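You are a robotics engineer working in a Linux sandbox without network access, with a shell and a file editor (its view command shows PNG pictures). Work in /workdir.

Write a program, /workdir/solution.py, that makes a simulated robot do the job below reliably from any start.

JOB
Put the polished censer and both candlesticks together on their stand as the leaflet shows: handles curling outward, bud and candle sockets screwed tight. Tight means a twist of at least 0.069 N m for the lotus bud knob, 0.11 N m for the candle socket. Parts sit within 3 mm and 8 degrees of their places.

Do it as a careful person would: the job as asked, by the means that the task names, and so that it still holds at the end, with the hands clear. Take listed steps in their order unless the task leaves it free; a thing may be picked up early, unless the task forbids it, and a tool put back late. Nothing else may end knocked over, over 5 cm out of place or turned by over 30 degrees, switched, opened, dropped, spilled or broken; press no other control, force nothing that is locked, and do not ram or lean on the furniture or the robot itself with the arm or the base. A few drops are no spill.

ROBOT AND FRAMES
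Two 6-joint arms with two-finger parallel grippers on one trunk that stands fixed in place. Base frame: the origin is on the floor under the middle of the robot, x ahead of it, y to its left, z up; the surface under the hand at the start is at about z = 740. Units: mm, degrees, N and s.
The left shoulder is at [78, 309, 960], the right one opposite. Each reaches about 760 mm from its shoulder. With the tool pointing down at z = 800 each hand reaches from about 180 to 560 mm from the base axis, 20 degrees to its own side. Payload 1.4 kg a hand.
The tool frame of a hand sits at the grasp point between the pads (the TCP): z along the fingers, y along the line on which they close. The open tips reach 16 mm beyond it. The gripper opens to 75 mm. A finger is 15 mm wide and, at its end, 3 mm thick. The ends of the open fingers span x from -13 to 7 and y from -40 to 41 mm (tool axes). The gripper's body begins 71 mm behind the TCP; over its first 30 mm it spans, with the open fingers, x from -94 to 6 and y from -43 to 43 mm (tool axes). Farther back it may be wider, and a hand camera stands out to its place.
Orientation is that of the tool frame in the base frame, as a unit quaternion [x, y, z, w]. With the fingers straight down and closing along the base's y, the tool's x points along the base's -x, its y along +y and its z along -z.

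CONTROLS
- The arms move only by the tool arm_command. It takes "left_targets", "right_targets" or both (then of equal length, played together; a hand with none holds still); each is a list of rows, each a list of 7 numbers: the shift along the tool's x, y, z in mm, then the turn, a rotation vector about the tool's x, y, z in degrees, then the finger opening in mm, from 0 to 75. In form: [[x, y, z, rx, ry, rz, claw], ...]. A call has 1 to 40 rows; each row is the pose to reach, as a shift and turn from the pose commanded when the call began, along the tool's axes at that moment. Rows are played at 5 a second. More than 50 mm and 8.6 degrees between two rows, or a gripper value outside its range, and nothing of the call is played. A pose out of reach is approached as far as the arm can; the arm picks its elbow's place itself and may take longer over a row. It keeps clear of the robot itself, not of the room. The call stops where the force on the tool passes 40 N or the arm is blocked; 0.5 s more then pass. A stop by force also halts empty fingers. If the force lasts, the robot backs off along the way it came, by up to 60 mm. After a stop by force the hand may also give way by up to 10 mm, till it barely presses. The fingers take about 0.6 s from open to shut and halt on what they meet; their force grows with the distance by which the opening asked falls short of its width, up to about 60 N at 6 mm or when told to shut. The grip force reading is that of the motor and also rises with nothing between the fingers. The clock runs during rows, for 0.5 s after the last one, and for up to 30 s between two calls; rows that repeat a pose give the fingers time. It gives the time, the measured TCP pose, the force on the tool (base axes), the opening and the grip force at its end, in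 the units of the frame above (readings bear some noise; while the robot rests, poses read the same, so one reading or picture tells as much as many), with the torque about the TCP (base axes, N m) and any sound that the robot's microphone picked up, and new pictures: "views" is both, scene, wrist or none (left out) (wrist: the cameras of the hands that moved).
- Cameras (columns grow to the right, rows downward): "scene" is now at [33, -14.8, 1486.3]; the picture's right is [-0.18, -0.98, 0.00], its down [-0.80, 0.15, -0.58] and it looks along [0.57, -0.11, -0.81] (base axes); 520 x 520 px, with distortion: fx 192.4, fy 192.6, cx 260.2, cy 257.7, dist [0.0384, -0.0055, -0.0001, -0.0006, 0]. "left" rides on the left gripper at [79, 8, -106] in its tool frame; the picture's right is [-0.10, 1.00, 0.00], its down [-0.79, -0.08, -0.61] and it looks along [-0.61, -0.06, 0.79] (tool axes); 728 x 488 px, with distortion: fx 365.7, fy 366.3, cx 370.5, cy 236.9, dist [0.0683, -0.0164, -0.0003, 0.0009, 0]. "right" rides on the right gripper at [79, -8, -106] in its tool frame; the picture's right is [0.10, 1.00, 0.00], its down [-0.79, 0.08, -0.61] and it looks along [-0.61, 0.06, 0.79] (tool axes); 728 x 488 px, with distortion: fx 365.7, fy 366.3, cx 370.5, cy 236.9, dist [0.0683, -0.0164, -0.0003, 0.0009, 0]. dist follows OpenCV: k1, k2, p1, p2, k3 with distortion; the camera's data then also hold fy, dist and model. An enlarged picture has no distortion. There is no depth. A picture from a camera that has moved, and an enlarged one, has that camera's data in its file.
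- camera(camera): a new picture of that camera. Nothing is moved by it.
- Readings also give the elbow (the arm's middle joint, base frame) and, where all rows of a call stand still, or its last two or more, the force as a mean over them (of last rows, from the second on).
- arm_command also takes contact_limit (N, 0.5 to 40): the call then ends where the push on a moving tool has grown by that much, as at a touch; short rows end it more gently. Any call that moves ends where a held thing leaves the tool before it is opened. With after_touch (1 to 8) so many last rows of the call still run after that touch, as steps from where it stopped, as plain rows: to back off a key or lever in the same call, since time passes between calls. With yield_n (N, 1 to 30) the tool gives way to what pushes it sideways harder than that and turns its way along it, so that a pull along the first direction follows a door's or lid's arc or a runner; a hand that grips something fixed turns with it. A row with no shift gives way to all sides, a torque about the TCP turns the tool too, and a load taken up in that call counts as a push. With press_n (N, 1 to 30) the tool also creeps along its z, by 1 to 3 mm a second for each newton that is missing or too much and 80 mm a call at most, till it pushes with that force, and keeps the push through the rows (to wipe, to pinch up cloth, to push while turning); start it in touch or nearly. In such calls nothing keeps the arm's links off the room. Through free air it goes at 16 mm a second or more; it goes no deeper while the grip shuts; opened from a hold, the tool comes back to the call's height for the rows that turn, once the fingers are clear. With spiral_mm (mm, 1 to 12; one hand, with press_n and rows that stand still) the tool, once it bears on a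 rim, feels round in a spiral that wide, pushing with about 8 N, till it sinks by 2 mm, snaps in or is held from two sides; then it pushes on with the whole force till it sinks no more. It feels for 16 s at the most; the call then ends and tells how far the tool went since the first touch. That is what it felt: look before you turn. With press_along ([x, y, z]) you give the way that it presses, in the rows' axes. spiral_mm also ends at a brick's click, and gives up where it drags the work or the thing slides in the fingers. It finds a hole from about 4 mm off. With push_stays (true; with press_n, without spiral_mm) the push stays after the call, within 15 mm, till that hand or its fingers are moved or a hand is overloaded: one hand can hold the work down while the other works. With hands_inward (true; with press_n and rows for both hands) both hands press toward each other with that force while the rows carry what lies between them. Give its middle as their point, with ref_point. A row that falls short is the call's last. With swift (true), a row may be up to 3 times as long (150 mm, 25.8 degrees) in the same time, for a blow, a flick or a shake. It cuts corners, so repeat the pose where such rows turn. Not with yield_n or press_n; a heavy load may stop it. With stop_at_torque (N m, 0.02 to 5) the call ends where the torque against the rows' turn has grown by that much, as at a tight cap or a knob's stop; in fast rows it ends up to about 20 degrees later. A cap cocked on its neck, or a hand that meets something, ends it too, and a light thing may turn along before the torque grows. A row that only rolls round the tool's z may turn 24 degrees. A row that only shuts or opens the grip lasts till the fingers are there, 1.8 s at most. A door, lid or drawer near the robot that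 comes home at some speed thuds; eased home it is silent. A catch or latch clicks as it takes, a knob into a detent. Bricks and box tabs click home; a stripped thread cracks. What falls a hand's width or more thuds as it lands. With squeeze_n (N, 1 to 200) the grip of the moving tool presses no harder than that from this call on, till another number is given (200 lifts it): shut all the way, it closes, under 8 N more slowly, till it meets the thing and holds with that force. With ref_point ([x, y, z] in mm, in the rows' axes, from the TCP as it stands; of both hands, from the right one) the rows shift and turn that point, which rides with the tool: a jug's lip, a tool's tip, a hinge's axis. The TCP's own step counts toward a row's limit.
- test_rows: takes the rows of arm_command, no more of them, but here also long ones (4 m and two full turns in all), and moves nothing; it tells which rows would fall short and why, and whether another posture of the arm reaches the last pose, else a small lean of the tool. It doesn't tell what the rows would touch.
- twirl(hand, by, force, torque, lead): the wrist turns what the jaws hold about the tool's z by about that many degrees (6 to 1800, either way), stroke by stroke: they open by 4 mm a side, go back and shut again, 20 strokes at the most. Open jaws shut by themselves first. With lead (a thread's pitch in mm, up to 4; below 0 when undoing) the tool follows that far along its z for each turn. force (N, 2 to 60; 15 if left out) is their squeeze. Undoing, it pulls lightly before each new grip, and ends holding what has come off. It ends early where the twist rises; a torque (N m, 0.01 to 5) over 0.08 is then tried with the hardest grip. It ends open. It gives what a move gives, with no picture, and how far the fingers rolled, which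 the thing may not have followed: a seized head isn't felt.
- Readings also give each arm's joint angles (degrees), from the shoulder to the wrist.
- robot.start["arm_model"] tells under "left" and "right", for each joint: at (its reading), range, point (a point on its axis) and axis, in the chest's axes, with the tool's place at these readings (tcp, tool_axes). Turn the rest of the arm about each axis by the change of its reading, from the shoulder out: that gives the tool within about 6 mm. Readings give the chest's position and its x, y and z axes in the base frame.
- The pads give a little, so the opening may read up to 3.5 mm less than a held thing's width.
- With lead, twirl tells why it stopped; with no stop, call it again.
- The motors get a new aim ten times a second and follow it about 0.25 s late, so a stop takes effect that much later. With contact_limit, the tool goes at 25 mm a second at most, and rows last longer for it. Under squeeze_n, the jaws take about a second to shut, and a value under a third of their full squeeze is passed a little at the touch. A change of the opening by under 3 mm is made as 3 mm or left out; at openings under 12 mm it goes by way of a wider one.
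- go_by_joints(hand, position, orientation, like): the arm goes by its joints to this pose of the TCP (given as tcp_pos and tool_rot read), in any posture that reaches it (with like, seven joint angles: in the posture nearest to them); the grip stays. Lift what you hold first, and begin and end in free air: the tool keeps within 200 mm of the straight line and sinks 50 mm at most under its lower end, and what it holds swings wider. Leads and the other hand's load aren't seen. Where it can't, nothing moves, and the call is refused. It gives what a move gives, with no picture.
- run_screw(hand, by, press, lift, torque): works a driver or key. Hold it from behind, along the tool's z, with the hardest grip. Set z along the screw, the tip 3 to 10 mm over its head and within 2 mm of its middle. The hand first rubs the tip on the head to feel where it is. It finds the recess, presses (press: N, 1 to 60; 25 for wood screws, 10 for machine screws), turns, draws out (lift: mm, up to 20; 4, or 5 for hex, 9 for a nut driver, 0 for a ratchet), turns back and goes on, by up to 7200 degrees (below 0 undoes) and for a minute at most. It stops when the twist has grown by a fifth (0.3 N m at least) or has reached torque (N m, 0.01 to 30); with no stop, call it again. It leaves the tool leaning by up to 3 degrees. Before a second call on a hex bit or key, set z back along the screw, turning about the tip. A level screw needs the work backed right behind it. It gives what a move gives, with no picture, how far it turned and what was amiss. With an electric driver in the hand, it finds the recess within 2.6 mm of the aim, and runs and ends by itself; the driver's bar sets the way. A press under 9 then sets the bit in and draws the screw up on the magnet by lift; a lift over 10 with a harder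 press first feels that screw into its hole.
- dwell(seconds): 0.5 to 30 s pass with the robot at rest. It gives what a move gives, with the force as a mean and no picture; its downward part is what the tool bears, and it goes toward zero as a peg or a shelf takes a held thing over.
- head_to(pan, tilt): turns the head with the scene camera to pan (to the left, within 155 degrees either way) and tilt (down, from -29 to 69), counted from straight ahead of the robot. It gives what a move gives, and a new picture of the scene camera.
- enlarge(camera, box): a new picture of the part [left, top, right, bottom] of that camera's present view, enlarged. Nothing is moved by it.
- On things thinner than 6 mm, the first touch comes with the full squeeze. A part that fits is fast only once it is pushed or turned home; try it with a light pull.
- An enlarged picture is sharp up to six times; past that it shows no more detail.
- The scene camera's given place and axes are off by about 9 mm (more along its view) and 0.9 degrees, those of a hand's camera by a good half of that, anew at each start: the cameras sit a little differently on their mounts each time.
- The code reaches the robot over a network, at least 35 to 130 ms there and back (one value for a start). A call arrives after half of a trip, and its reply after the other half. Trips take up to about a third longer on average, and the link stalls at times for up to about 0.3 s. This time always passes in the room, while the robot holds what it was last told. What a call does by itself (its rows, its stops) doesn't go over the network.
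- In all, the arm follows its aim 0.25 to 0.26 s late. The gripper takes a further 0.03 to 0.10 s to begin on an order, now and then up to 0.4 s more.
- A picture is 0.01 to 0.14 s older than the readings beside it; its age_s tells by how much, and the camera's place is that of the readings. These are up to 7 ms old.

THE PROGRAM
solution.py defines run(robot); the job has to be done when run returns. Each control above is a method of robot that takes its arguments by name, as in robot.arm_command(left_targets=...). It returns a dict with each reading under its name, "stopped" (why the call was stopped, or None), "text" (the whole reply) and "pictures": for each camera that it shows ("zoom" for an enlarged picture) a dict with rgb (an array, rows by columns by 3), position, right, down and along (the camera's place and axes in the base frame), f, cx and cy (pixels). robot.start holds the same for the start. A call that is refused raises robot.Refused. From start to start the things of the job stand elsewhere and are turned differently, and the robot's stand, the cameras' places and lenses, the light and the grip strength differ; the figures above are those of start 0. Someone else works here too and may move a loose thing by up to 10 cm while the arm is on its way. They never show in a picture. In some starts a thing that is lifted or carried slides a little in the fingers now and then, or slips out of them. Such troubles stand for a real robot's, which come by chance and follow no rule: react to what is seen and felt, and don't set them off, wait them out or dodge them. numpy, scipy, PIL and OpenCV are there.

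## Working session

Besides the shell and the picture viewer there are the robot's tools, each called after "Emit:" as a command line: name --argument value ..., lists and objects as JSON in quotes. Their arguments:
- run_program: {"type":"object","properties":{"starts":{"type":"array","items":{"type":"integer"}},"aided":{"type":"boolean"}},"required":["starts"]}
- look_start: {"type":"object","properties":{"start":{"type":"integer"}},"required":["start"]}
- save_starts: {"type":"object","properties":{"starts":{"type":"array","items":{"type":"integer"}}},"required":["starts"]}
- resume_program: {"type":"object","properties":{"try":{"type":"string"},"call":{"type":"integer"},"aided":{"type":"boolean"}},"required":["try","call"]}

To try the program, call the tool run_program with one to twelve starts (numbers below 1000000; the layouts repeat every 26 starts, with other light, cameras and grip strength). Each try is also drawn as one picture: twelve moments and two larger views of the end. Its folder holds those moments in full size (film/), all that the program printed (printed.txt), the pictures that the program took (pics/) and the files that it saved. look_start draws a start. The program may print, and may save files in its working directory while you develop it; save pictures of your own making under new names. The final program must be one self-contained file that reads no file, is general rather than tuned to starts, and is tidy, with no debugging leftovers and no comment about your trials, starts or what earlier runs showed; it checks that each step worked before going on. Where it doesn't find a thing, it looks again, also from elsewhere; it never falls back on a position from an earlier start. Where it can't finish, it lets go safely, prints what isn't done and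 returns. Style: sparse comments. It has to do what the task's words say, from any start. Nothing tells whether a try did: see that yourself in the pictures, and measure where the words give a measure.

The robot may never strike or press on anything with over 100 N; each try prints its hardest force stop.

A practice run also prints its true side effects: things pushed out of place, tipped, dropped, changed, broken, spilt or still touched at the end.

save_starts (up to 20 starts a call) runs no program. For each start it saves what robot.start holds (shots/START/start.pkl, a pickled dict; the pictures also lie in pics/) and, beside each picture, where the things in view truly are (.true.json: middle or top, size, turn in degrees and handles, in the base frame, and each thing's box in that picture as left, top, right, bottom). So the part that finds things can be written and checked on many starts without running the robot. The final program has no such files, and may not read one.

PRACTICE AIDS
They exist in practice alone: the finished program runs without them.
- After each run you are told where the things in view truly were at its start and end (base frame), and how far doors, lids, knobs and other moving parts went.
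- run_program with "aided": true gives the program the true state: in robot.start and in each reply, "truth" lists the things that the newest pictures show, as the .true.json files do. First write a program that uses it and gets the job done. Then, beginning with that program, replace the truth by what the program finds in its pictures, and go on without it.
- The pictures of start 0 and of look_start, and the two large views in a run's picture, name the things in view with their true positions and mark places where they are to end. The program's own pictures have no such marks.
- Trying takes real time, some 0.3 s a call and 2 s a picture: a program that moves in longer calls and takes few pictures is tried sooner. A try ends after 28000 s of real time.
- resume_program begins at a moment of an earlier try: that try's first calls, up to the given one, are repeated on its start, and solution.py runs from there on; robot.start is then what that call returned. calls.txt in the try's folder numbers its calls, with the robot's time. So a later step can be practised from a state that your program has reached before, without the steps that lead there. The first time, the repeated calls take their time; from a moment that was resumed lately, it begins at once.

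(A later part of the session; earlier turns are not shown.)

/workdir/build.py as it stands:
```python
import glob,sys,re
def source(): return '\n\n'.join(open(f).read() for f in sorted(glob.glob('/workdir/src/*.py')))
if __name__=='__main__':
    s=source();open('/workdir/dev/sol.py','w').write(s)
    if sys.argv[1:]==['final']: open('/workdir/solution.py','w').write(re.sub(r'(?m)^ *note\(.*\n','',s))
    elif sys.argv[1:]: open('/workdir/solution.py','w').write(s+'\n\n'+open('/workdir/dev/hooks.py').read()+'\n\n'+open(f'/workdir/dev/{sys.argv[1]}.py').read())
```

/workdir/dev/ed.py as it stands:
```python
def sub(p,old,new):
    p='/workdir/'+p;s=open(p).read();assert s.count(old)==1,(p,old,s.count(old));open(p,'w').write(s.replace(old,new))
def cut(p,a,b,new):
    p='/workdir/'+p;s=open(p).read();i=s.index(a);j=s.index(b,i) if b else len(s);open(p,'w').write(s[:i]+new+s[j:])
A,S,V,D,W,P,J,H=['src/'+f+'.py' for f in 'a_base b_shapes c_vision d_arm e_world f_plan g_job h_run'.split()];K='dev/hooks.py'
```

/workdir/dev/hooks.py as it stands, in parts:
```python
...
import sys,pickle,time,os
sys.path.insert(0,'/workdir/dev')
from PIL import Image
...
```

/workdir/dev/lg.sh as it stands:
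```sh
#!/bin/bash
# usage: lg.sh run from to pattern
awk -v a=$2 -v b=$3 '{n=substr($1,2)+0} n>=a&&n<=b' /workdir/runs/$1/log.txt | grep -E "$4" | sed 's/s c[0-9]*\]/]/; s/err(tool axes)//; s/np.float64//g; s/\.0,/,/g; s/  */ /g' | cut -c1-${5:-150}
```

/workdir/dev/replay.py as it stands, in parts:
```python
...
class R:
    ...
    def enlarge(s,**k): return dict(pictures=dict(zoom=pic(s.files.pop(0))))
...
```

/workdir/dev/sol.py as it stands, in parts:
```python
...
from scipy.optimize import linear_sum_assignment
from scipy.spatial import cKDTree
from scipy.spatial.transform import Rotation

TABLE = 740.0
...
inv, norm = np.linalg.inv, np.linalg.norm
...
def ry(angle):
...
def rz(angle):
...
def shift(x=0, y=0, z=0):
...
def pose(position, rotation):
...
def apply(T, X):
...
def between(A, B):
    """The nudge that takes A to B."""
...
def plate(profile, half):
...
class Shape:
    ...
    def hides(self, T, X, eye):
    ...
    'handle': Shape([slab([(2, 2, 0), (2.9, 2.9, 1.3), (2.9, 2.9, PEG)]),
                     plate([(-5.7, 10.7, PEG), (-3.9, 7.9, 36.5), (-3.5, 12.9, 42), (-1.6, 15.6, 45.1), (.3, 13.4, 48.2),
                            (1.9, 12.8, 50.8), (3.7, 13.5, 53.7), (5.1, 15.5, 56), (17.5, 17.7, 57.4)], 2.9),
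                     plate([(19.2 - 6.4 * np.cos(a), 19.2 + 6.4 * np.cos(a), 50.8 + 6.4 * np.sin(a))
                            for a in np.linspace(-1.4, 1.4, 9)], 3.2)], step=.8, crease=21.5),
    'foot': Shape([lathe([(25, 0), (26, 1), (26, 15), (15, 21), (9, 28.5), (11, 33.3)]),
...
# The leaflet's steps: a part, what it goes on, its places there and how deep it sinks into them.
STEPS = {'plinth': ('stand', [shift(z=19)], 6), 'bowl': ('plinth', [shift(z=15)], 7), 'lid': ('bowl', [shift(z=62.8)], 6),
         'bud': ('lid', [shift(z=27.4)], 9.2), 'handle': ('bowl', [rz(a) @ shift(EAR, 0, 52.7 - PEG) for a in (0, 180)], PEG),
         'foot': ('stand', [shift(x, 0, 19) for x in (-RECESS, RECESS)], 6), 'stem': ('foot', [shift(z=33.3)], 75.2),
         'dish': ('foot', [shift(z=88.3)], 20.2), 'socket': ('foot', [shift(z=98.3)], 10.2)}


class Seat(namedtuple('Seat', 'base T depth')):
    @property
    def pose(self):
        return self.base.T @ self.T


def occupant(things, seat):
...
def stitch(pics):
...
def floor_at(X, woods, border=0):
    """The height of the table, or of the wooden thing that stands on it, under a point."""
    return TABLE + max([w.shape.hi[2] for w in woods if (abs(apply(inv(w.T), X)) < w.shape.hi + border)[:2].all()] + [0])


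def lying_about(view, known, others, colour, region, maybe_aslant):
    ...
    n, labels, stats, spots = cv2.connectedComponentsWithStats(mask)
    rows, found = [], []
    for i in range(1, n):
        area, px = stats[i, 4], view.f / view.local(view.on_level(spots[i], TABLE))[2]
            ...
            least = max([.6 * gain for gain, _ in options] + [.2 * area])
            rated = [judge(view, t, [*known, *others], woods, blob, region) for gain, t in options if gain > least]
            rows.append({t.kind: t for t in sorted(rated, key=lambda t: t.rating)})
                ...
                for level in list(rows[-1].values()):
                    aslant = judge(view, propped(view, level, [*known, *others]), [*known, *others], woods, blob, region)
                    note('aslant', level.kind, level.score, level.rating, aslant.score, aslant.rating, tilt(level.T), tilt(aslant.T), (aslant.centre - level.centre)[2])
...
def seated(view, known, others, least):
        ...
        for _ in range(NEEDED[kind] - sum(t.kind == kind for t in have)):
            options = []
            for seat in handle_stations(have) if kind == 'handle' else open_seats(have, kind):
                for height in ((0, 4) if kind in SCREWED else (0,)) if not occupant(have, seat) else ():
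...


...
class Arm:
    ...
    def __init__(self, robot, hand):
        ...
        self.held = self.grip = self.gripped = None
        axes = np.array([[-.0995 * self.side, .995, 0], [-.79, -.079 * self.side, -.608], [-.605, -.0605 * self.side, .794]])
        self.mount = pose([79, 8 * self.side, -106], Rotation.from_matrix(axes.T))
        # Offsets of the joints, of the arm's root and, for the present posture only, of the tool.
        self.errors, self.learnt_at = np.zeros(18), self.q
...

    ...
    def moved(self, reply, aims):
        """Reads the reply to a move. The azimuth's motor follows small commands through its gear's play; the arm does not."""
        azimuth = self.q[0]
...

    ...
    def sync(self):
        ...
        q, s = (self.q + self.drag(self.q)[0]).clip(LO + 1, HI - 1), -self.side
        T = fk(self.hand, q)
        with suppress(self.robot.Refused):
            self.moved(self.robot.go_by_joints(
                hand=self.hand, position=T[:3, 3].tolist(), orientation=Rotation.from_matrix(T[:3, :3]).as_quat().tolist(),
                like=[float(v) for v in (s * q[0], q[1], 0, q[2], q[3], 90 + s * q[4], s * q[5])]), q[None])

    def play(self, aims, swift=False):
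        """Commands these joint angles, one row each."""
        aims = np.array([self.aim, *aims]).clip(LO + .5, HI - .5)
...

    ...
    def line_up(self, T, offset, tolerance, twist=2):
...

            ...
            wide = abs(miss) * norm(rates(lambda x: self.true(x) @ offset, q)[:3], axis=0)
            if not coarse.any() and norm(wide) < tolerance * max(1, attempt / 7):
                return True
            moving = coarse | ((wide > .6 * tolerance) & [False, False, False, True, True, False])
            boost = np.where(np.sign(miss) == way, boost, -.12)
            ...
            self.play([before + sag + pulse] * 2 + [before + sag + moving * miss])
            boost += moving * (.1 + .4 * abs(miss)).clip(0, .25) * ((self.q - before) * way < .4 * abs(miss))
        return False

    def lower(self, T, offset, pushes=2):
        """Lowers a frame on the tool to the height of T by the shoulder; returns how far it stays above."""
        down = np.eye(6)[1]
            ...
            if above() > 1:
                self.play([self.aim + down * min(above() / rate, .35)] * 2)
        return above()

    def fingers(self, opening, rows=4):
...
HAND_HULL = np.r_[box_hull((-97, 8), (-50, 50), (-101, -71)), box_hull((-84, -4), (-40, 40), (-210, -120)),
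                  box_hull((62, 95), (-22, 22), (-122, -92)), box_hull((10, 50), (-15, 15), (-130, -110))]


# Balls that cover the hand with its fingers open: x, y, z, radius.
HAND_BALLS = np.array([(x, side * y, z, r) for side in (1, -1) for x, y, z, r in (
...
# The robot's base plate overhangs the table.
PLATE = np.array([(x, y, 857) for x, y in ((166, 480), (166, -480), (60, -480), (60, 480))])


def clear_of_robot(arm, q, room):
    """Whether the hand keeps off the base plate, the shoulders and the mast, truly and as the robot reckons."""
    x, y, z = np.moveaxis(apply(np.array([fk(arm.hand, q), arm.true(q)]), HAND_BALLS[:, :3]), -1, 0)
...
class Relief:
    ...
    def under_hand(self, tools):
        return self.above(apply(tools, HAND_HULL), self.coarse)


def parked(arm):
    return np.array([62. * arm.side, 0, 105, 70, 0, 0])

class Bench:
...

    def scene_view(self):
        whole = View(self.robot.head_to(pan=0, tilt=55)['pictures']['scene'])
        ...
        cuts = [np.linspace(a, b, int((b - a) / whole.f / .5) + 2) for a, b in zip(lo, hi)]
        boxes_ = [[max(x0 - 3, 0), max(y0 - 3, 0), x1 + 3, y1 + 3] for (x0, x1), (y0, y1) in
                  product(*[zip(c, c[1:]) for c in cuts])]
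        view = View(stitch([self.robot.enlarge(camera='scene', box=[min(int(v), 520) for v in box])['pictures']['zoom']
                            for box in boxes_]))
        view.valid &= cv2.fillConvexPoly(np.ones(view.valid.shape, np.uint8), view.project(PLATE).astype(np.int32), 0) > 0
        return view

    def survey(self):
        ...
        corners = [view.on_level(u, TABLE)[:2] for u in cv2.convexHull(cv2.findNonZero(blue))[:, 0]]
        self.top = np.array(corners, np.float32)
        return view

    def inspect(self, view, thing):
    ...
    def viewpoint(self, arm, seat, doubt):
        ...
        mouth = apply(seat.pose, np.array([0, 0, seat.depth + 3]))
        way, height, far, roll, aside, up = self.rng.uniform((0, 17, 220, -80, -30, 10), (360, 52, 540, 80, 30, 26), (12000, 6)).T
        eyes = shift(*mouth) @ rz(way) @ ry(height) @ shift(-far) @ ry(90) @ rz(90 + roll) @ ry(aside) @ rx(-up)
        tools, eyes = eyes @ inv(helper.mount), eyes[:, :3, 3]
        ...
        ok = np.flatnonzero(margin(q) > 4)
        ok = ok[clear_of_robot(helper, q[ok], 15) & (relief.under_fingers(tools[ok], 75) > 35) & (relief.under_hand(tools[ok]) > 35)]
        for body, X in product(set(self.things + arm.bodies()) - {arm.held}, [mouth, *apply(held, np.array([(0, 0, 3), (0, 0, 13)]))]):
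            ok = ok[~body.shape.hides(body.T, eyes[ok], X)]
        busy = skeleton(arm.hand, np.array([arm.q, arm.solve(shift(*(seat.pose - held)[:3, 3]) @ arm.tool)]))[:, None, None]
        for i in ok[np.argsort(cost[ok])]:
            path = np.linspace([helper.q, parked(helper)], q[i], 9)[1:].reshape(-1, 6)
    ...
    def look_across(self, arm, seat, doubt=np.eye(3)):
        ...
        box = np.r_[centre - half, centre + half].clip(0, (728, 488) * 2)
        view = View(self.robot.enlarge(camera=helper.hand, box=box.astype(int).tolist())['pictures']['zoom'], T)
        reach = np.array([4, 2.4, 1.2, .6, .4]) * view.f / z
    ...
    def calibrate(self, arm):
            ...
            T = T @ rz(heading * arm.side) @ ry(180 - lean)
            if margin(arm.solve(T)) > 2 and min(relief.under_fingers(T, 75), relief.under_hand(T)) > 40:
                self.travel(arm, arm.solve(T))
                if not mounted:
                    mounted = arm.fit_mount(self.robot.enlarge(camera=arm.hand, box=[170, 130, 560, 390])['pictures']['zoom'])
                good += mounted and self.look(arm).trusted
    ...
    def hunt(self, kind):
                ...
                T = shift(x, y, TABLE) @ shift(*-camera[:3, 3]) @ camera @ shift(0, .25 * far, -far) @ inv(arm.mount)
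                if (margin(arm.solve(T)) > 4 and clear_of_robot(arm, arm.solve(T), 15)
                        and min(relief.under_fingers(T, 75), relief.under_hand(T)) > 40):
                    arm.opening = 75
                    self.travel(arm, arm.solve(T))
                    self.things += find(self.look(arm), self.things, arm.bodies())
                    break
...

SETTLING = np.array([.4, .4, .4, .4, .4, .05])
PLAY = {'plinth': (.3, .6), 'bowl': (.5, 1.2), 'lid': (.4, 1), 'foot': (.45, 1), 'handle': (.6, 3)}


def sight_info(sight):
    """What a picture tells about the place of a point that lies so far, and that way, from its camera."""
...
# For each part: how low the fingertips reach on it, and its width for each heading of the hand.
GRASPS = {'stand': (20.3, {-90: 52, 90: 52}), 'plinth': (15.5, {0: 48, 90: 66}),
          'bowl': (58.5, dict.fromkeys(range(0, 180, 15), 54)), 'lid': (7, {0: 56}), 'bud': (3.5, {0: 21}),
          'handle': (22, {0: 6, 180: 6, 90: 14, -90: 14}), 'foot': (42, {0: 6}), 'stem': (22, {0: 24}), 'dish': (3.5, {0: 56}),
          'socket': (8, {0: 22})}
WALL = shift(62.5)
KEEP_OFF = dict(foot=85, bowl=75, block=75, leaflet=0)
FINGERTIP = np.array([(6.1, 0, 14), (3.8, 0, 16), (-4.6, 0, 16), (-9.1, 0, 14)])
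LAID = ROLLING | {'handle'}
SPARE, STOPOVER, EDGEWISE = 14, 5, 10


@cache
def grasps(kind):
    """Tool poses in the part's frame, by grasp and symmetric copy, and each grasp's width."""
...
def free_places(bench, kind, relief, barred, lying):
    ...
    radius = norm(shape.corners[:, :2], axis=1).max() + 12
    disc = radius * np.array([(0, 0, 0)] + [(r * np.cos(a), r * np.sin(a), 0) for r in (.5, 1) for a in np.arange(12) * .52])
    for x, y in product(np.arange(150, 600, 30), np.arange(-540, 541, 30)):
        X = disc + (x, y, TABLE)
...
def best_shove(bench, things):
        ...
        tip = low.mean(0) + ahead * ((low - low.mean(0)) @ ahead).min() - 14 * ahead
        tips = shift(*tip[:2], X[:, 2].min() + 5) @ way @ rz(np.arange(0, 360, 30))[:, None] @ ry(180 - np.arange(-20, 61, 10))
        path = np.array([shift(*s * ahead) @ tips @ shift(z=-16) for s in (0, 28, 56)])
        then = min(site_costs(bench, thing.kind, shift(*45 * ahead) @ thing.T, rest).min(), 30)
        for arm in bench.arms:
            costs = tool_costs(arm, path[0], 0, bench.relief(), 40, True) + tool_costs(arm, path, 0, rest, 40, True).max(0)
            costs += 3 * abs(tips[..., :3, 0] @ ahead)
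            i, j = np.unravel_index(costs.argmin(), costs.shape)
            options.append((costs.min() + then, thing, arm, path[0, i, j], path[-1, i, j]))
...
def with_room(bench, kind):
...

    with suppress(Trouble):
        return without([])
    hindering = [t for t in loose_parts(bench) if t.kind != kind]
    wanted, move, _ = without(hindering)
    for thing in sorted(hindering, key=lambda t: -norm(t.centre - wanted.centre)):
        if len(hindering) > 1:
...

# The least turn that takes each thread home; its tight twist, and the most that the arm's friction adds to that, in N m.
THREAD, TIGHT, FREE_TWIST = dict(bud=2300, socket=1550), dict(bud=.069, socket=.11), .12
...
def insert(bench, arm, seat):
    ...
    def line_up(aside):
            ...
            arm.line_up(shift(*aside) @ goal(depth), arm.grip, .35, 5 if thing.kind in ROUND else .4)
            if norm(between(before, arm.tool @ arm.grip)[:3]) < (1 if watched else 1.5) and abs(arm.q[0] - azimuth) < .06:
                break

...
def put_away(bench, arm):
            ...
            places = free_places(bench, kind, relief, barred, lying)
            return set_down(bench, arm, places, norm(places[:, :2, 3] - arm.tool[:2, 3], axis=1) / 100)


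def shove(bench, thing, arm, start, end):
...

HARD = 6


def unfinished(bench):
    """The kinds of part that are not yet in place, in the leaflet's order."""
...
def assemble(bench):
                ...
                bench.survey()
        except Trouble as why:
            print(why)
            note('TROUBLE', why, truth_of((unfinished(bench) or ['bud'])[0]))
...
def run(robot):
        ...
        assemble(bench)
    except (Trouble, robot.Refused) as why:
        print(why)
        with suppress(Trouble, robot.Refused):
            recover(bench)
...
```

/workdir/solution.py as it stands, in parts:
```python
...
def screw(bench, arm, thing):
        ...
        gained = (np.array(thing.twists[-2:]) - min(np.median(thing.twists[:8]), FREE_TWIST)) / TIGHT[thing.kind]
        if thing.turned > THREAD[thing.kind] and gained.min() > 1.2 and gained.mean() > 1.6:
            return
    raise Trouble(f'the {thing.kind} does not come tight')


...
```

```bash
cd /workdir; cp -r src dev/src_before_tidy; cat > /tmp/tidy.py <<'EOF'
import sys;sys.path.insert(0,'/workdir/dev')
from ed import *
sub(A,"from scipy.spatial import cKDTree\n","")
sub(S,"""                     plate([(-5.7, 10.7, PEG), (-3.9, 7.9, 36.5), (-3.5, 12.9, 42), (-1.6, 15.6, 45.1), (.3, 13.4, 48.2),
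                            (1.9, 12.8, 50.8), (3.7, 13.5, 53.7), (5.1, 15.5, 56), (17.5, 17.7, 57.4)], 2.9),
""","""                     plate([(-5.7, 10.7, PEG), (-3.9, 7.9, 36.5), (-3.5, 12.9, 42), (-1.6, 15.6, 45.1),
                            (.3, 13.4, 48.2), (1.9, 12.8, 50.8), (3.7, 13.5, 53.7), (5.1, 15.5, 56),
                            (17.5, 17.7, 57.4)], 2.9),
""")
cut(S,"STEPS = {'plinth'","\n\nclass Seat","""STEPS = {
    'plinth': ('stand', [shift(z=19)], 6),
    'bowl': ('plinth', [shift(z=15)], 7),
    'lid': ('bowl', [shift(z=62.8)], 6),
    'bud': ('lid', [shift(z=27.4)], 9.2),
    'handle': ('bowl', [rz(a) @ shift(EAR, 0, 52.7 - PEG) for a in (0, 180)], PEG),
    'foot': ('stand', [shift(x, 0, 19) for x in (-RECESS, RECESS)], 6),
    'stem': ('foot', [shift(z=33.3)], 75.2),
    'dish': ('foot', [shift(z=88.3)], 20.2),
    'socket': ('foot', [shift(z=98.3)], 10.2),
}
""")
sub(V,"""    return TABLE + max([w.shape.hi[2] for w in woods if (abs(apply(inv(w.T), X)) < w.shape.hi + border)[:2].all()] + [0])
""","""    under = [w for w in woods if (abs(apply(inv(w.T), X)) < w.shape.hi + border)[:2].all()]
    return TABLE + max((w.shape.hi[2] for w in under), default=0)
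""")
sub(V,"""    rows, found = [], []
    for i in range(1, n):""","""    rows, found, blockers = [], [], [*known, *others]
    for i in range(1, n):""")
sub(V,"judge(view, t, [*known, *others], woods, blob, region)","judge(view, t, blockers, woods, blob, region)")
sub(V,"judge(view, propped(view, level, [*known, *others]), [*known, *others], woods, blob, region)","judge(view, propped(view, level, blockers), blockers, woods, blob, region)")
sub(D,"""        axes = np.array([[-.0995 * self.side, .995, 0], [-.79, -.079 * self.side, -.608], [-.605, -.0605 * self.side, .794]])
        self.mount = pose([79, 8 * self.side, -106], Rotation.from_matrix(axes.T))
""","""        s = self.side
        axes = np.array([[-.0995 * s, .995, 0], [-.79, -.079 * s, -.608], [-.605, -.0605 * s, .794]])
        self.mount = pose([79, 8 * s, -106], Rotation.from_matrix(axes.T))
""")
sub(D,'''"""Reads the reply to a move. The azimuth's motor follows small commands through its gear's play; the arm does not."""''',
 '''"""Reads the reply to a move. Small turns of the azimuth's motor are lost in its gear's play."""''')
cut(D,"        T = fk(self.hand, q)\n        with suppress(self.robot.Refused)","    def play(","""        T = fk(self.hand, q)
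        like = [float(v) for v in (s * q[0], q[1], 0, q[2], q[3], 90 + s * q[4], s * q[5])]
        with suppress(self.robot.Refused):
            reply = self.robot.go_by_joints(hand=self.hand, position=T[:3, 3].tolist(), like=like,
                                            orientation=Rotation.from_matrix(T[:3, :3]).as_quat().tolist())
            self.moved(reply, q[None])

""")
sub(D,"""norm(wide) < tolerance * max(1, attempt / 7):
                return True
""","""norm(wide) < tolerance * max(1, attempt / 7):
                break
""")
sub(D,""" < .4 * abs(miss))
        return False
""",""" < .4 * abs(miss))
""")
sub(D,'''by the shoulder; returns how far it stays above."""''','''by the shoulder."""''')
sub(D,"""                self.play([self.aim + down * min(above() / rate, .35)] * 2)
        return above()
""","""                self.play([self.aim + down * min(above() / rate, .35)] * 2)
""")
sub(W,"""        view.valid &= cv2.fillConvexPoly(np.ones(view.valid.shape, np.uint8), view.project(PLATE).astype(np.int32), 0) > 0
""","""        plate_outline = view.project(PLATE).astype(np.int32)
        view.valid &= cv2.fillConvexPoly(np.ones(view.valid.shape, np.uint8), plate_outline, 0) > 0
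""")
sub(W,"""        boxes_ = [[max(x0 - 3, 0), max(y0 - 3, 0), x1 + 3, y1 + 3] for (x0, x1), (y0, y1) in
                  product(*[zip(c, c[1:]) for c in cuts])]
        view = View(stitch([self.robot.enlarge(camera='scene', box=[min(int(v), 520) for v in box])['pictures']['zoom']
                            for box in boxes_]))
""","""        tiles = [np.clip([x0 - 3, y0 - 3, x1 + 3, y1 + 3], 0, 520)
                 for (x0, x1), (y0, y1) in product(*[zip(c, c[1:]) for c in cuts])]
        view = View(stitch([self.zoom('scene', tile) for tile in tiles]))
""")
sub(W,"""    def scene_view(self):""","""    def zoom(self, camera, box):
        return self.robot.enlarge(camera=camera, box=[int(v) for v in box])['pictures']['zoom']

    def scene_view(self):""")
sub(W,"View(self.robot.enlarge(camera=helper.hand, box=box.astype(int).tolist())['pictures']['zoom'], T)","View(self.zoom(helper.hand, box), T)")
sub(W,"arm.fit_mount(self.robot.enlarge(camera=arm.hand, box=[170, 130, 560, 390])['pictures']['zoom'])","arm.fit_mount(self.zoom(arm.hand, (170, 130, 560, 390)))")
sub(W,"""        self.top = np.array(corners, np.float32)
        return view
""","""        self.top = np.array(corners, np.float32)
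""")
sub(W,"""        way, height, far, roll, aside, up = self.rng.uniform((0, 17, 220, -80, -30, 10), (360, 52, 540, 80, 30, 26), (12000, 6)).T
""","""        samples = self.rng.uniform((0, 17, 220, -80, -30, 10), (360, 52, 540, 80, 30, 26), (12000, 6))
        way, height, far, roll, aside, up = samples.T
""")
sub(W,"""        ok = ok[clear_of_robot(helper, q[ok], 15) & (relief.under_fingers(tools[ok], 75) > 35) & (relief.under_hand(tools[ok]) > 35)]
        for body, X in product(set(self.things + arm.bodies()) - {arm.held}, [mouth, *apply(held, np.array([(0, 0, 3), (0, 0, 13)]))]):
            ok = ok[~body.shape.hides(body.T, eyes[ok], X)]
        busy = skeleton(arm.hand, np.array([arm.q, arm.solve(shift(*(seat.pose - held)[:3, 3]) @ arm.tool)]))[:, None, None]
""","""        ok = ok[clear_of_robot(helper, q[ok], 15) & (relief.under_open_hand(tools[ok]) > 35)]
        marks = [mouth, *apply(held, np.array([(0, 0, 3), (0, 0, 13)]))]
        for body, X in product(set(self.things + arm.bodies()) - {arm.held}, marks):
            ok = ok[~body.shape.hides(body.T, eyes[ok], X)]
        seating = arm.solve(shift(*(seat.pose - held)[:3, 3]) @ arm.tool)
        busy = skeleton(arm.hand, np.array([arm.q, seating]))[:, None, None]
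""")
sub(W,"""        return self.above(apply(tools, HAND_HULL), self.coarse)
""","""        return self.above(apply(tools, HAND_HULL), self.coarse)

    def under_open_hand(self, tools):
        return np.minimum(self.under_fingers(tools, 75), self.under_hand(tools))
""")
sub(W,"margin(arm.solve(T)) > 2 and min(relief.under_fingers(T, 75), relief.under_hand(T)) > 40:","margin(arm.solve(T)) > 2 and relief.under_open_hand(T) > 40:")
sub(W,"""                if (margin(arm.solve(T)) > 4 and clear_of_robot(arm, arm.solve(T), 15)
                        and min(relief.under_fingers(T, 75), relief.under_hand(T)) > 40):
                    arm.opening = 75
                    self.travel(arm, arm.solve(T))
""","""                q = arm.solve(T)
                if margin(q) > 4 and clear_of_robot(arm, q, 15) and relief.under_open_hand(T) > 40:
                    arm.opening = 75
                    self.travel(arm, q)
""")
sub(W,"""SETTLING = np.array([.4, .4, .4, .4, .4, .05])
PLAY = {'plinth': (.3, .6), 'bowl': (.5, 1.2), 'lid': (.4, 1), 'foot': (.45, 1), 'handle': (.6, 3)}


""","")
sub(W,"""(60, -480), (60, 480))])
""","""(60, -480), (60, 480))])
# How far a seated part may shift and turn, and the share of its offset by which it is drawn back to its seat.
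PLAY = {'plinth': (.3, .6), 'bowl': (.5, 1.2), 'lid': (.4, 1), 'foot': (.45, 1), 'handle': (.6, 3)}
SETTLING = np.array([.4, .4, .4, .4, .4, .05])
""")
sub(W,"(10, 50), (-15, 15), (-130, -110))]\n\n\n","(10, 50), (-15, 15), (-130, -110))]\n")
cut(P,"GRASPS = {","WALL =","""GRASPS = {
    'stand': (20.3, {-90: 52, 90: 52}),
    'plinth': (15.5, {0: 48, 90: 66}),
    'bowl': (58.5, dict.fromkeys(range(0, 180, 15), 54)),
    'lid': (7, {0: 56}),
    'bud': (3.5, {0: 21}),
    'handle': (22, {0: 6, 180: 6, 90: 14, -90: 14}),
    'foot': (42, {0: 6}),
    'stem': (22, {0: 24}),
    'dish': (3.5, {0: 56}),
    'socket': (8, {0: 22}),
}
""")
sub(P,"""    disc = radius * np.array([(0, 0, 0)] + [(r * np.cos(a), r * np.sin(a), 0) for r in (.5, 1) for a in np.arange(12) * .52])
""","""    disc = radius * np.array([(r * np.cos(a), r * np.sin(a), 0) for r in (0, .5, 1) for a in np.arange(12) * .52])
""")
sub(P,"""        tips = shift(*tip[:2], X[:, 2].min() + 5) @ way @ rz(np.arange(0, 360, 30))[:, None] @ ry(180 - np.arange(-20, 61, 10))
""","""        tips = shift(*tip[:2], X[:, 2].min() + 5) @ way @ slants
""")
sub(P,"""    options = []
    for thing, way in product(things""","""    options, slants = [], rz(np.arange(0, 360, 30))[:, None] @ ry(180 - np.arange(-20, 61, 10))
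    for thing, way in product(things""")
sub(P,"""            costs = tool_costs(arm, path[0], 0, bench.relief(), 40, True) + tool_costs(arm, path, 0, rest, 40, True).max(0)
            costs += 3 * abs(tips[..., :3, 0] @ ahead)
""","""            costs = tool_costs(arm, path[0], 0, bench.relief(), 40, True) + 3 * abs(tips[..., :3, 0] @ ahead)
            costs += tool_costs(arm, path, 0, rest, 40, True).max(0)
""")
sub(J,"# The least turn that takes each thread home; its tight twist, and the most that the arm's friction adds to that, in N m.","# The least turn that takes each thread home; in N m, its tight twist and the most that the arm's friction adds.")
sub(J,"""            if norm(between(before, arm.tool @ arm.grip)[:3]) < (1 if watched else 1.5) and abs(arm.q[0] - azimuth) < .06:
""","""            moved = norm(between(before, arm.tool @ arm.grip)[:3])
            if moved < (1 if watched else 1.5) and abs(arm.q[0] - azimuth) < .06:
""")
sub(J,"""            with suppress(Trouble):
                insert(bench, arm, seats[np.argmin(costs)])
                return release(bench, arm, 50)
""","""            with suppress(Trouble):
                insert(bench, arm, seats[np.argmin(costs)])
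                release(bench, arm, 50)
                return
""")
sub(J,"""            return set_down(bench, arm, places, norm(places[:, :2, 3] - arm.tool[:2, 3], axis=1) / 100)
""","""            set_down(bench, arm, places, norm(places[:, :2, 3] - arm.tool[:2, 3], axis=1) / 100)
            return
""")
sub(H,"HARD = 6\n","""HARD = 6
# A picture or a plan that makes no sense is a setback like any other.
FAULTS = Trouble, ValueError, IndexError, cv2.error
""")
sub(H,"""        except Trouble as why:
            print(why)""","""        except (*FAULTS, bench.robot.Refused) as why:
            print(why)""")
sub(H,"""                with suppress(Trouble):
                    recover(bench)
                    break""","""                with suppress(*FAULTS, bench.robot.Refused):
                    recover(bench)
                    break""")
sub(H,"""    except (Trouble, robot.Refused) as why:
        print(why)
        with suppress(Trouble, robot.Refused):""","""    except (*FAULTS, robot.Refused) as why:
        print(why)
        with suppress(*FAULTS, robot.Refused):""")
EOF
python /tmp/tidy.py && python build.py final && python dev/lint.py; grep -n "survey" dev/hooks.py; sed -n 60,120p dev/hooks.py | cut -c1-220; cat dev/x1.py
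```

```text
undefined set()
result unused grip
result unused insert
result unused centre
result unused tool
result unused lower
2092 lines
81:_survey=Bench.survey
82:def _survey2(self,*a,**k):
83:    before=list(self.things);v=_survey(self,*a,**k);_overlay(v,self.things,[],f's{_R.n:04d}.jpg')
84:    note('survey gone',[(t.kind,round(t.score,2),round(t.contrast,2)) for t in before if t not in self.things],'new',[t.kind[:4] for t in self.things if t not in before],'missing',list((NEEDED-Counter(t.kind for t in self.things)).elements()))
86:Bench.survey=_survey2
    ts=bench.things
    d=dict(n=_R.n,things=[(t.kind,t.T,ts.index(t.base) if t.base else None,{k:v for k,v in vars(t).items() if k in('home','turned','twists','lifts','place')}) for t in ts],
           arms=[{k:(ts.index(v) if isinstance(v,Thing) else v) for k,v in vars(a).items() if k not in('robot','reply')} for a in bench.arms],
           bench={k:v for k,v in vars(bench).items() if k not in('robot','things','arms')})
    pickle.dump(d,open(f'state_{name}.pkl','wb'));note('STATE',name)
def load_state(robot,path):
    d=pickle.load(open(path,'rb'));_R.n=d['n'];b=Bench.__new__(Bench);vars(b).update(d['bench']);b.robot=robot;vars(b).setdefault('tows',0);vars(b).setdefault('block_place',None)
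    b.things=[Thing(k,T) for k,T,_,_ in d['things']]
    for t,(_,_,i,x) in zip(b.things,d['things']): t.base=None if i is None else b.things[i];vars(t).update(x)
    b.arms=[]
    for x in d['arms']:
        a=Arm.__new__(Arm);vars(a).update(x);a.robot=robot;a.held=None if a.held is None else b.things[a.held];b.arms.append(a)
    return b
_play=Arm.play;_pl=open('plays.pkl','wb')
def _play2(self,aims,*a,**k):
    q0,a0=self.q,self.aim
    try: _play(self,aims,*a,**k)
    finally:
        pickle.dump(dict(n=_R.n,hand=self.hand,q0=q0,a0=a0,aims=np.array(aims),q=self.q,held=self.held and self.held.kind,grip=self.grip,by=[sys._getframe(i).f_code.co_name for i in(1,2,3)],tag=getattr(self,'tag',None),f
Arm.play=_play2

_survey=Bench.survey
def _survey2(self,*a,**k):
    before=list(self.things);v=_survey(self,*a,**k);_overlay(v,self.things,[],f's{_R.n:04d}.jpg')
    note('survey gone',[(t.kind,round(t.score,2),round(t.contrast,2)) for t in before if t not in self.things],'new',[t.kind[:4] for t in self.things if t not in before],'missing',list((NEEDED-Counter(t.kind for t in sel
    return v
Bench.survey=_survey2

_run=run
def run(robot): _run(record(robot))
```

```bash
cd /workdir; cat > /tmp/t2.py <<'EOF'
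import sys;sys.path.insert(0,'/workdir/dev')
from ed import *
sub(J,"""        if thing.turned > THREAD[thing.kind] and gained.min() > 1.2 and gained.mean() > 1.6:
            return
""","""        if thing.turned > THREAD[thing.kind] and gained.min() > 1.2 and gained.mean() > 1.6:
            print(f'the {thing.kind} is tight at {gained.mean() * TIGHT[thing.kind]:.2f} N m')
            return
""")
sub(K,"""_survey=Bench.survey
def _survey2(self,*a,**k):
    before=list(self.things);v=_survey(self,*a,**k);""","""_sv=Bench.scene_view;_last=[None]
def _sv2(self):
    _last[0]=_sv(self);return _last[0]
Bench.scene_view=_sv2
_survey=Bench.survey
def _survey2(self,*a,**k):
    before=list(self.things);_survey(self,*a,**k);v=_last[0];""")
EOF
python /tmp/t2.py && python build.py final && python dev/lint.py; grep -n "#" solution.py | cut -c1-140; grep -n "note\|truth\|open(\|pickle" solution.py; python -c "import solution; print('ok')"; cat dev/twists.py; cat runs/056_start38/printed.txt; ls runs/056_start38 | head -20
```

```text
undefined set()
result unused grip
result unused insert
result unused centre
result unused tool
result unused lower
2093 lines
27:# ---------------------------------------------------------------- poses
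99:# ---------------------------------------------------------------- shapes
245:# A finger's sections from its root to its tip: z, back x, front x, inner y, outer y.
301:# The leaflet's steps: a part, what it goes on, its places there and how deep it sinks into them.
339:# ---------------------------------------------------------------- pictures
421:# ---------------------------------------------------------------- fitting shapes to pictures
544:# ---------------------------------------------------------------- finding things
700:# ---------------------------------------------------------------- arms
702:# Joints: azimuth, shoulder, elbow, wrist pitch, wrist yaw, roll.
705:# Friction as degrees of lag: without load, and for each N m that the joint bears.
767:        # Offsets of the joints, of the arm's root and, for the present posture only, of the tool.
944:# ---------------------------------------------------------------- the work place
963:# Balls that cover the hand with its fingers open: x, y, z, radius.
967:# The robot's base plate overhangs the table.
969:# How far a seated part may shift and turn, and the share of its offset by which it is drawn back to its seat.
1057:    # ------------------------------------------------------------ moving
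1073:        # A foot may slide down by the length of its rod.
1120:    # ------------------------------------------------------------ looking
1376:    # A handle that is held by its tapering edges may move along them.
1384:# ---------------------------------------------------------------- choosing grasps
1386:# For each part: how low the fingertips reach on it, and its width for each heading of the hand.
1416:        # The fingertips must not reach past the side on which the part may be lying.
1560:    # The curl of an upright handle keeps the fingers from coming down on its edges.
1642:    # A stand that lies aslant hides what it lies on.
1739:# ---------------------------------------------------------------- handling parts
1741:# The least turn that takes each thread home; in N m, its tight twist and the most that the arm's friction adds.
1743:# Where to try next for a seat, along the direction that the hand's camera sees worst.
1854:        # A hand's camera sees a handle between its fingers only edge-on, and judges any part's distance poorly.
1860:        # The bowl tips if one of its ears is pressed.
1871:                # A peg that jams aslant rights itself when it is let go.
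1992:# ---------------------------------------------------------------- the job
1995:# A picture or a plan that makes no sense is a setback like any other.
ok
import sys,re,glob
for d in sys.argv[1:]:
    print('==',d);cur=[]
    for l in open(d+'/log.txt'):
        m=re.search(r'twist (\d+) (\d+) (\S+) (\S+)',l)
        if m:
            if m[1]=='1' and cur: print('  ',' '.join(cur));cur=[]
            cur.append(m[4].replace('0.','.'))
    print('  ',' '.join(cur))
the plinth is not between the fingers
the plinth is not between the fingers
the plinth is not where it was
The set is assembled.
a0481.jpg
a0485.jpg
a0487.jpg
a0489.jpg
a0491.jpg
a0519.jpg
a0523.jpg
a0525.jpg
a0530.jpg
a0545.jpg
a0555.jpg
a0645.jpg
a0649.jpg
a0651.jpg
a0658.jpg
a0663.jpg
across0481.pkl
across0485.pkl
across0487.pkl
across0489.pkl
```

```bash
cd /workdir; for d in runs/048_* runs/049_* runs/054_* runs/056_*; do echo "== $d: $(tail -1 $d/calls.txt)"; sort $d/printed.txt | uniq -c | grep -v assembled | cut -c1-150; done; dev/lg.sh 056_start38 0 140 "bring|picked|TROUBLE|survey|hover|DONE" 170
```

```text
== runs/048_start16: 1084 1826.7 s enlarge
      2 no handle is within reach
      1 the left arm stopped in row 5 (left hand): the held thing left the tool; the commanded pose is now the measured one
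== runs/048_start17: 1015 1764.2 s enlarge
      2 the bud does not come tight
      1 the bud has left the fingers
      1 the bud is not where it was
== runs/048_start18: 846 1411.4 s enlarge
== runs/048_start19: 954 1545.8 s enlarge
      1 the handle is not between the fingers
== runs/049_start20: 1045 1704.7 s enlarge
== runs/049_start21: 950 1656.9 s enlarge
      1 the plinth is not where it was
== runs/049_start22: 260 437.3 s enlarge
      1 Not in place: plinth, bowl, lid, bud, handle, foot, stem, dish, socket
      2 no plinth is within reach
      3 nothing can be pushed into the open
      1 the bud is not where it was
      6 the left arm fell short
      1 the plinth is not where it was
== runs/049_start23: 866 1462.9 s enlarge
== runs/049_start24: 1034 1730.1 s enlarge
      1 the bud is not where it was
      1 the left arm stopped in row 6 (left hand): the held thing left the tool; the commanded pose is now the measured one
      1 the socket is not where it was
== runs/049_start25: 909 1465.5 s enlarge
      1 the plinth is not between the fingers
== runs/054_start26: 1003 1700.5 s enlarge
      1 the left arm stopped in row 8 (left hand): the held thing left the tool; the commanded pose is now the measured one
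== runs/054_start27: 938 1588.8 s enlarge
      1 the socket does not come tight
      1 the socket is not where it was
== runs/054_start28: 624 855.7 s enlarge
      1 Not in place: handle, foot, stem, dish, socket
      8 no handle is within reach
      3 nothing can be pushed into the open
      1 the left arm stopped in row 5 (left hand): the held thing left the tool; the commanded pose is now the measured one
      1 the stand is not where it was
== runs/054_start29: 976 1639.7 s enlarge
      1 the bud is not where it was
== runs/056_start30: 979 1651.1 s enlarge
      1 the plinth is not between the fingers
== runs/056_start31: 335 622.5 s enlarge
      1 Not in place: plinth, bowl, lid, bud, handle, foot, stem, dish, socket
      1 the right arm stopped in row 11 (right hand): the held thing left the tool; the commanded pose is now the measured one
     11 the stand is not where it was
== runs/056_start32: 957 1560.2 s enlarge
== runs/056_start34: 996 1652.1 s enlarge
      1 the bud is not where it was
      1 the right arm stopped in row 5 (right hand): the held thing left the tool; the commanded pose is now the measured one
== runs/056_start35: 927 1532.9 s enlarge
== runs/056_start36: 1079 1699.1 s enlarge
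      1 the bud has come off its thread
      2 the bud is not where it was
      1 the right arm stopped in row 5 (right hand): the held thing left the tool; the commanded pose is now the measured one
== runs/056_start37: 928 1504.7 s enlarge
== runs/056_start38: 1068 1689.2 s enlarge
      2 the plinth is not between the fingers
      1 the plinth is not where it was
[15 10] survey gone [] new ['leaf', 'stan', 'bloc', 'hand', 'hand', 'foot', 'plin', 'stem', 'bowl', 'bud', 'sock', 'foot', 'dish', 'dish', 'sock', 'lid', 'stem'] missing 
[43 56] bring dish left 5.72 [407.16 246.38 746.5 ] True
[54 84] picked dish [-0.14 -0.47 0.3 0.19 0.36 0.16] 54.00 56
[66 98] bring lid right 6.33 [348.03 140. 758.3 ] True
[79 128] picked lid [ 0.14 0.77 -0.55 -0.41 0.23 0.21] 54.80 56
[91 145] bring stand left 8.10 [518.17 7.36 752.5 ] True
[102 170] picked stand [ 0.74 0.29 0.27 0.04 0.16 -0.7 ] 51.20 52
[125 194] survey gone [] new [] missing []
[125 194] bring plinth right 4.67 [ 644.39 -141.95 751. ] False
[128 202] hover [-0.94 4.32 -3.81 -0.03 0.35 0.15]
[139 214] picked plinth [-0.46 0.09 -2.59 -0.19 0.39 0.3 ] 71.20 66
[139 214] TROUBLE the plinth is not between the fingers []
```

```bash
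cd /workdir; cp solution.py dev/final_v1.py; md5sum solution.py
```

```text
7533b269bdefdace1f8d6e07d37f9f91  solution.py
```

Emit:
run_program --starts '[39,40,41,42]'

```text
start 39: the program ran to its end; ended at 1541 s after 933 calls; force stops 0; side effects: none; picture: runs/064_start39/film.png
truly, at the start (base frame, mm): altar stand middle [527.0, -19.0, 752.0], turned 68.0 degrees; censer plinth middle [323.0, -32.0, 751.0], turned -105.0 degrees; censer bowl middle [573.0, -477.0, 774.0], turned -171.0 degrees; censer lid middle [276.0, -143.0, 758.0], turned 121.0 degrees; censer handle middle [594.0, 276.0, 779.0], turned -24.0 degrees; candlestick foot middle [287.0, 261.0, 794.0], turned 1.0 degrees; candlestick stem middle [677.0, 272.0, 767.0], turned -76.0 degrees; wax dish middle [450.0, 215.0, 746.0], turned 132.0 degrees; censer handle middle [571.0, 225.0, 779.0], turned -24.0 degrees; candlestick foot middle [365.0, -276.0, 794.0], turned 139.0 degrees; candlestick stem middle [496.0, -342.0, 767.0], turned -168.0 degrees; wax dish middle [592.0, -294.0, 746.0], turned -99.0 degrees; lotus bud knob middle [412.0, -389.0, 750.0], turned 100.0 degrees; candle socket middle [365.0, 106.0, 751.0], turned -49.0 degrees; candle socket middle [456.0, -490.0, 751.0], turned 78.0 degrees; handle block middle [573.0, 254.0, 751.0], turned -114.0 degrees
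truly, at the end (base frame, mm): altar stand middle [433.0, 166.0, 752.0], turned 95.0 degrees; censer plinth middle [434.0, 166.0, 769.0], turned -85.0 degrees; censer bowl middle [434.0, 166.0, 807.0], turned -86.0 degrees; censer lid middle [433.0, 167.0, 854.0], turned -13.0 degrees; censer handle middle [429.0, 220.0, 843.0], turned 94.0 degrees; candlestick foot middle [443.0, 52.0, 812.0], turned 76.0 degrees; candlestick stem middle [422.0, 281.0, 819.0], turned -4.0 degrees; wax dish middle [443.0, 53.0, 853.0], turned 176.0 degrees; censer handle middle [437.0, 113.0, 843.0], turned -85.0 degrees; candlestick foot middle [423.0, 282.0, 812.0], turned -97.0 degrees; candlestick stem middle [442.0, 53.0, 819.0], turned -55.0 degrees; wax dish middle [423.0, 281.0, 853.0], turned 22.0 degrees; lotus bud knob middle [433.0, 167.0, 879.0], turned -115.0 degrees; candle socket middle [443.0, 52.0, 872.0], turned 51.0 degrees; candle socket middle [423.0, 282.0, 872.0], turned -46.0 degrees
the bud is tight at 0.20 N m
the socket is tight at 0.27 N m
the socket is tight at 0.23 N m
The set is assembled.

start 40: the program ran to its end; ended at 1845 s after 1133 calls; force stops 0; side effects: none; picture: runs/064_start40/film.png
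truly, at the start (base frame, mm): altar stand middle [435.0, 0.0, 752.0], turned -90.0 degrees; censer plinth middle [315.0, 187.0, 751.0], turned -118.0 degrees; censer bowl middle [319.0, -317.0, 774.0], turned 103.0 degrees; censer lid middle [309.0, -20.0, 758.0], turned 90.0 degrees; censer handle middle [476.0, 372.0, 779.0], turned 3.0 degrees; candlestick foot middle [568.0, 75.0, 794.0], turned -42.0 degrees; candlestick stem middle [343.0, 403.0, 767.0], turned -77.0 degrees; wax dish middle [583.0, 345.0, 746.0], turned -66.0 degrees; censer handle middle [479.0, 316.0, 779.0], turned 3.0 degrees; candlestick foot middle [492.0, -247.0, 794.0], turned -56.0 degrees; candlestick stem middle [534.0, -65.0, 767.0], turned -85.0 degrees; wax dish middle [569.0, -147.0, 746.0], turned -91.0 degrees; lotus bud knob middle [426.0, -342.0, 750.0], turned -39.0 degrees; candle socket middle [393.0, 245.0, 751.0], turned 142.0 degrees; handle block middle [468.0, 344.0, 751.0], turned -87.0 degrees
truly, at the end (base frame, mm): altar stand middle [435.0, 0.0, 752.0], turned -90.0 degrees; censer plinth middle [435.0, 0.0, 769.0], turned -91.0 degrees; censer bowl middle [435.0, 0.0, 807.0], turned 88.0 degrees; censer lid middle [434.0, 1.0, 854.0], turned 94.0 degrees; censer handle middle [436.0, 54.0, 843.0], turned 88.0 degrees; candlestick foot middle [435.0, 115.0, 812.0], turned 152.0 degrees; candlestick stem middle [435.0, 115.0, 819.0], turned 55.0 degrees; wax dish middle [435.0, 115.0, 853.0], turned 161.0 degrees; censer handle middle [433.0, -53.0, 843.0], turned -92.0 degrees; candlestick foot middle [434.0, -115.0, 812.0], turned 32.0 degrees; candlestick stem middle [434.0, -115.0, 819.0], turned -58.0 degrees; wax dish middle [434.0, -115.0,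 853.0], turned -18.0 degrees; lotus bud knob middle [434.0, 1.0, 879.0], turned 28.0 degrees; candle socket middle [434.0, -115.0, 872.0], turned 25.0 degrees; candle socket middle [435.0, 115.0, 872.0], turned 59.0 degrees; handle block middle [467.0, 344.0, 751.0], turned -87.0 degrees
the bud is not where it was
the bud is tight at 0.12 N m
the socket is tight at 0.27 N m
the socket does not come tight
the socket is tight at 0.18 N m
The set is assembled.

start 41: the program ran to its end; ended at 1819 s after 1099 calls; force stops 0; side effects: none; picture: runs/064_start41/film.png
truly, at the start (base frame, mm): altar stand middle [468.0, 29.0, 752.0], turned -51.0 degrees; censer plinth middle [238.0, 53.0, 751.0], turned -43.0 degrees; censer bowl middle [402.0, -275.0, 774.0], turned -176.0 degrees; censer lid middle [269.0, -102.0, 758.0], turned 139.0 degrees; censer handle middle [410.0, 312.0, 779.0], turned 22.0 degrees; candlestick foot middle [569.0, 280.0, 794.0], turned 111.0 degrees; candlestick stem middle [277.0, 273.0, 767.0], turned 100.0 degrees; wax dish middle [276.0, 189.0, 746.0], turned -39.0 degrees; censer handle middle [431.0, 260.0, 779.0], turned 22.0 degrees; candlestick foot middle [427.0, -180.0, 794.0], turned 114.0 degrees; candlestick stem middle [455.0, -433.0, 767.0], turned 75.0 degrees; wax dish middle [241.0, -215.0, 746.0], turned -170.0 degrees; lotus bud knob middle [262.0, -323.0, 750.0], turned -102.0 degrees; candle socket middle [398.0, 453.0, 751.0], turned -9.0 degrees; candle socket middle [293.0, -394.0, 751.0], turned 63.0 degrees; handle block middle [412.0, 282.0, 751.0], turned -68.0 degrees
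truly, at the end (base frame, mm): altar stand middle [468.0, 29.0, 752.0], turned -51.0 degrees; censer plinth middle [468.0, 29.0, 769.0], turned 128.0 degrees; censer bowl middle [468.0, 29.0, 807.0], turned -53.0 degrees; censer lid middle [469.0, 30.0, 854.0], turned -32.0 degrees; censer handle middle [500.0, -14.0, 843.0], turned -53.0 degrees; candlestick foot middle [395.0, 119.0, 812.0], turned 137.0 degrees; candlestick stem middle [395.0, 119.0, 819.0], turned 173.0 degrees; wax dish middle [540.0, -60.0, 853.0], turned 46.0 degrees; censer handle middle [436.0, 72.0, 843.0], turned 127.0 degrees; candlestick foot middle [540.0, -60.0, 812.0], turned 29.0 degrees; candlestick stem middle [540.0, -60.0, 819.0], turned 4.0 degrees; wax dish middle [395.0, 119.0, 853.0], turned -160.0 degrees; lotus bud knob middle [469.0, 30.0, 879.0], turned 42.0 degrees; candle socket middle [395.0, 119.0, 872.0], turned -53.0 degrees; candle socket middle [540.0, -60.0, 872.0], turned 75.0 degrees; handle block middle [411.0, 282.0, 751.0], turned -67.0 degrees
the bud is not where it was
the bud is not where it was
the bud is not where it was
the bud is tight at 0.12 N m
the socket does not come tight
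the socket is tight at 0.18 N m
the socket is tight at 0.22 N m
The set is assembled.

start 42: the program ran to its end; ended at 1726 s after 1051 calls; force stops 0; side effects: none; picture: runs/064_start42/film.png
truly, at the start (base frame, mm): altar stand middle [481.0, 94.0, 752.0], turned -89.0 degrees; censer plinth middle [354.0, 189.0, 751.0], turned -19.0 degrees; censer bowl middle [428.0, -290.0, 774.0], turned -91.0 degrees; censer lid middle [343.0, 9.0, 758.0], turned -42.0 degrees; censer handle middle [628.0, 453.0, 779.0], turned 23.0 degrees; candlestick foot middle [597.0, 174.0, 794.0], turned 146.0 degrees; candlestick stem middle [453.0, 530.0, 767.0], turned 25.0 degrees; wax dish middle [351.0, 360.0, 746.0], turned -177.0 degrees; censer handle middle [650.0, 401.0, 779.0], turned 23.0 degrees; candlestick foot middle [587.0, -20.0, 794.0], turned 83.0 degrees; candlestick stem middle [283.0, -259.0, 767.0], turned -72.0 degrees; wax dish middle [302.0, -163.0, 746.0], turned -118.0 degrees; lotus bud knob middle [382.0, -162.0, 750.0], turned 166.0 degrees; candle socket middle [624.0, 280.0, 751.0], turned -100.0 degrees; candle socket middle [336.0, -73.0, 751.0], turned -162.0 degrees; handle block middle [630.0, 423.0, 751.0], turned -67.0 degrees
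truly, at the end (base frame, mm): altar stand middle [454.0, 131.0, 752.0], turned -108.0 degrees; censer plinth middle [454.0, 131.0, 769.0], turned 72.0 degrees; censer bowl middle [454.0, 131.0, 807.0], turned -109.0 degrees; censer lid middle [455.0, 132.0, 854.0], turned 104.0 degrees; censer handle middle [437.0, 81.0, 843.0], turned -109.0 degrees; candlestick foot middle [419.0, 22.0, 812.0], turned 159.0 degrees; candlestick stem middle [418.0, 22.0, 819.0], turned 37.0 degrees; wax dish middle [418.0, 22.0, 853.0], turned -166.0 degrees; censer handle middle [472.0, 182.0, 843.0], turned 71.0 degrees; candlestick foot middle [489.0, 241.0, 812.0], turned 154.0 degrees; candlestick stem middle [489.0, 241.0, 819.0], turned 45.0 degrees; wax dish middle [489.0, 241.0, 853.0], turned 127.0 degrees; lotus bud knob middle [455.0, 132.0, 879.0], turned 11.0 degrees; candle socket middle [419.0, 22.0, 872.0], turned 132.0 degrees; candle socket middle [489.0, 241.0, 872.0], turned -4.0 degrees
the bud is tight at 0.18 N m
the socket is tight at 0.28 N m
the socket is tight at 0.31 N m
The set is assembled.
```

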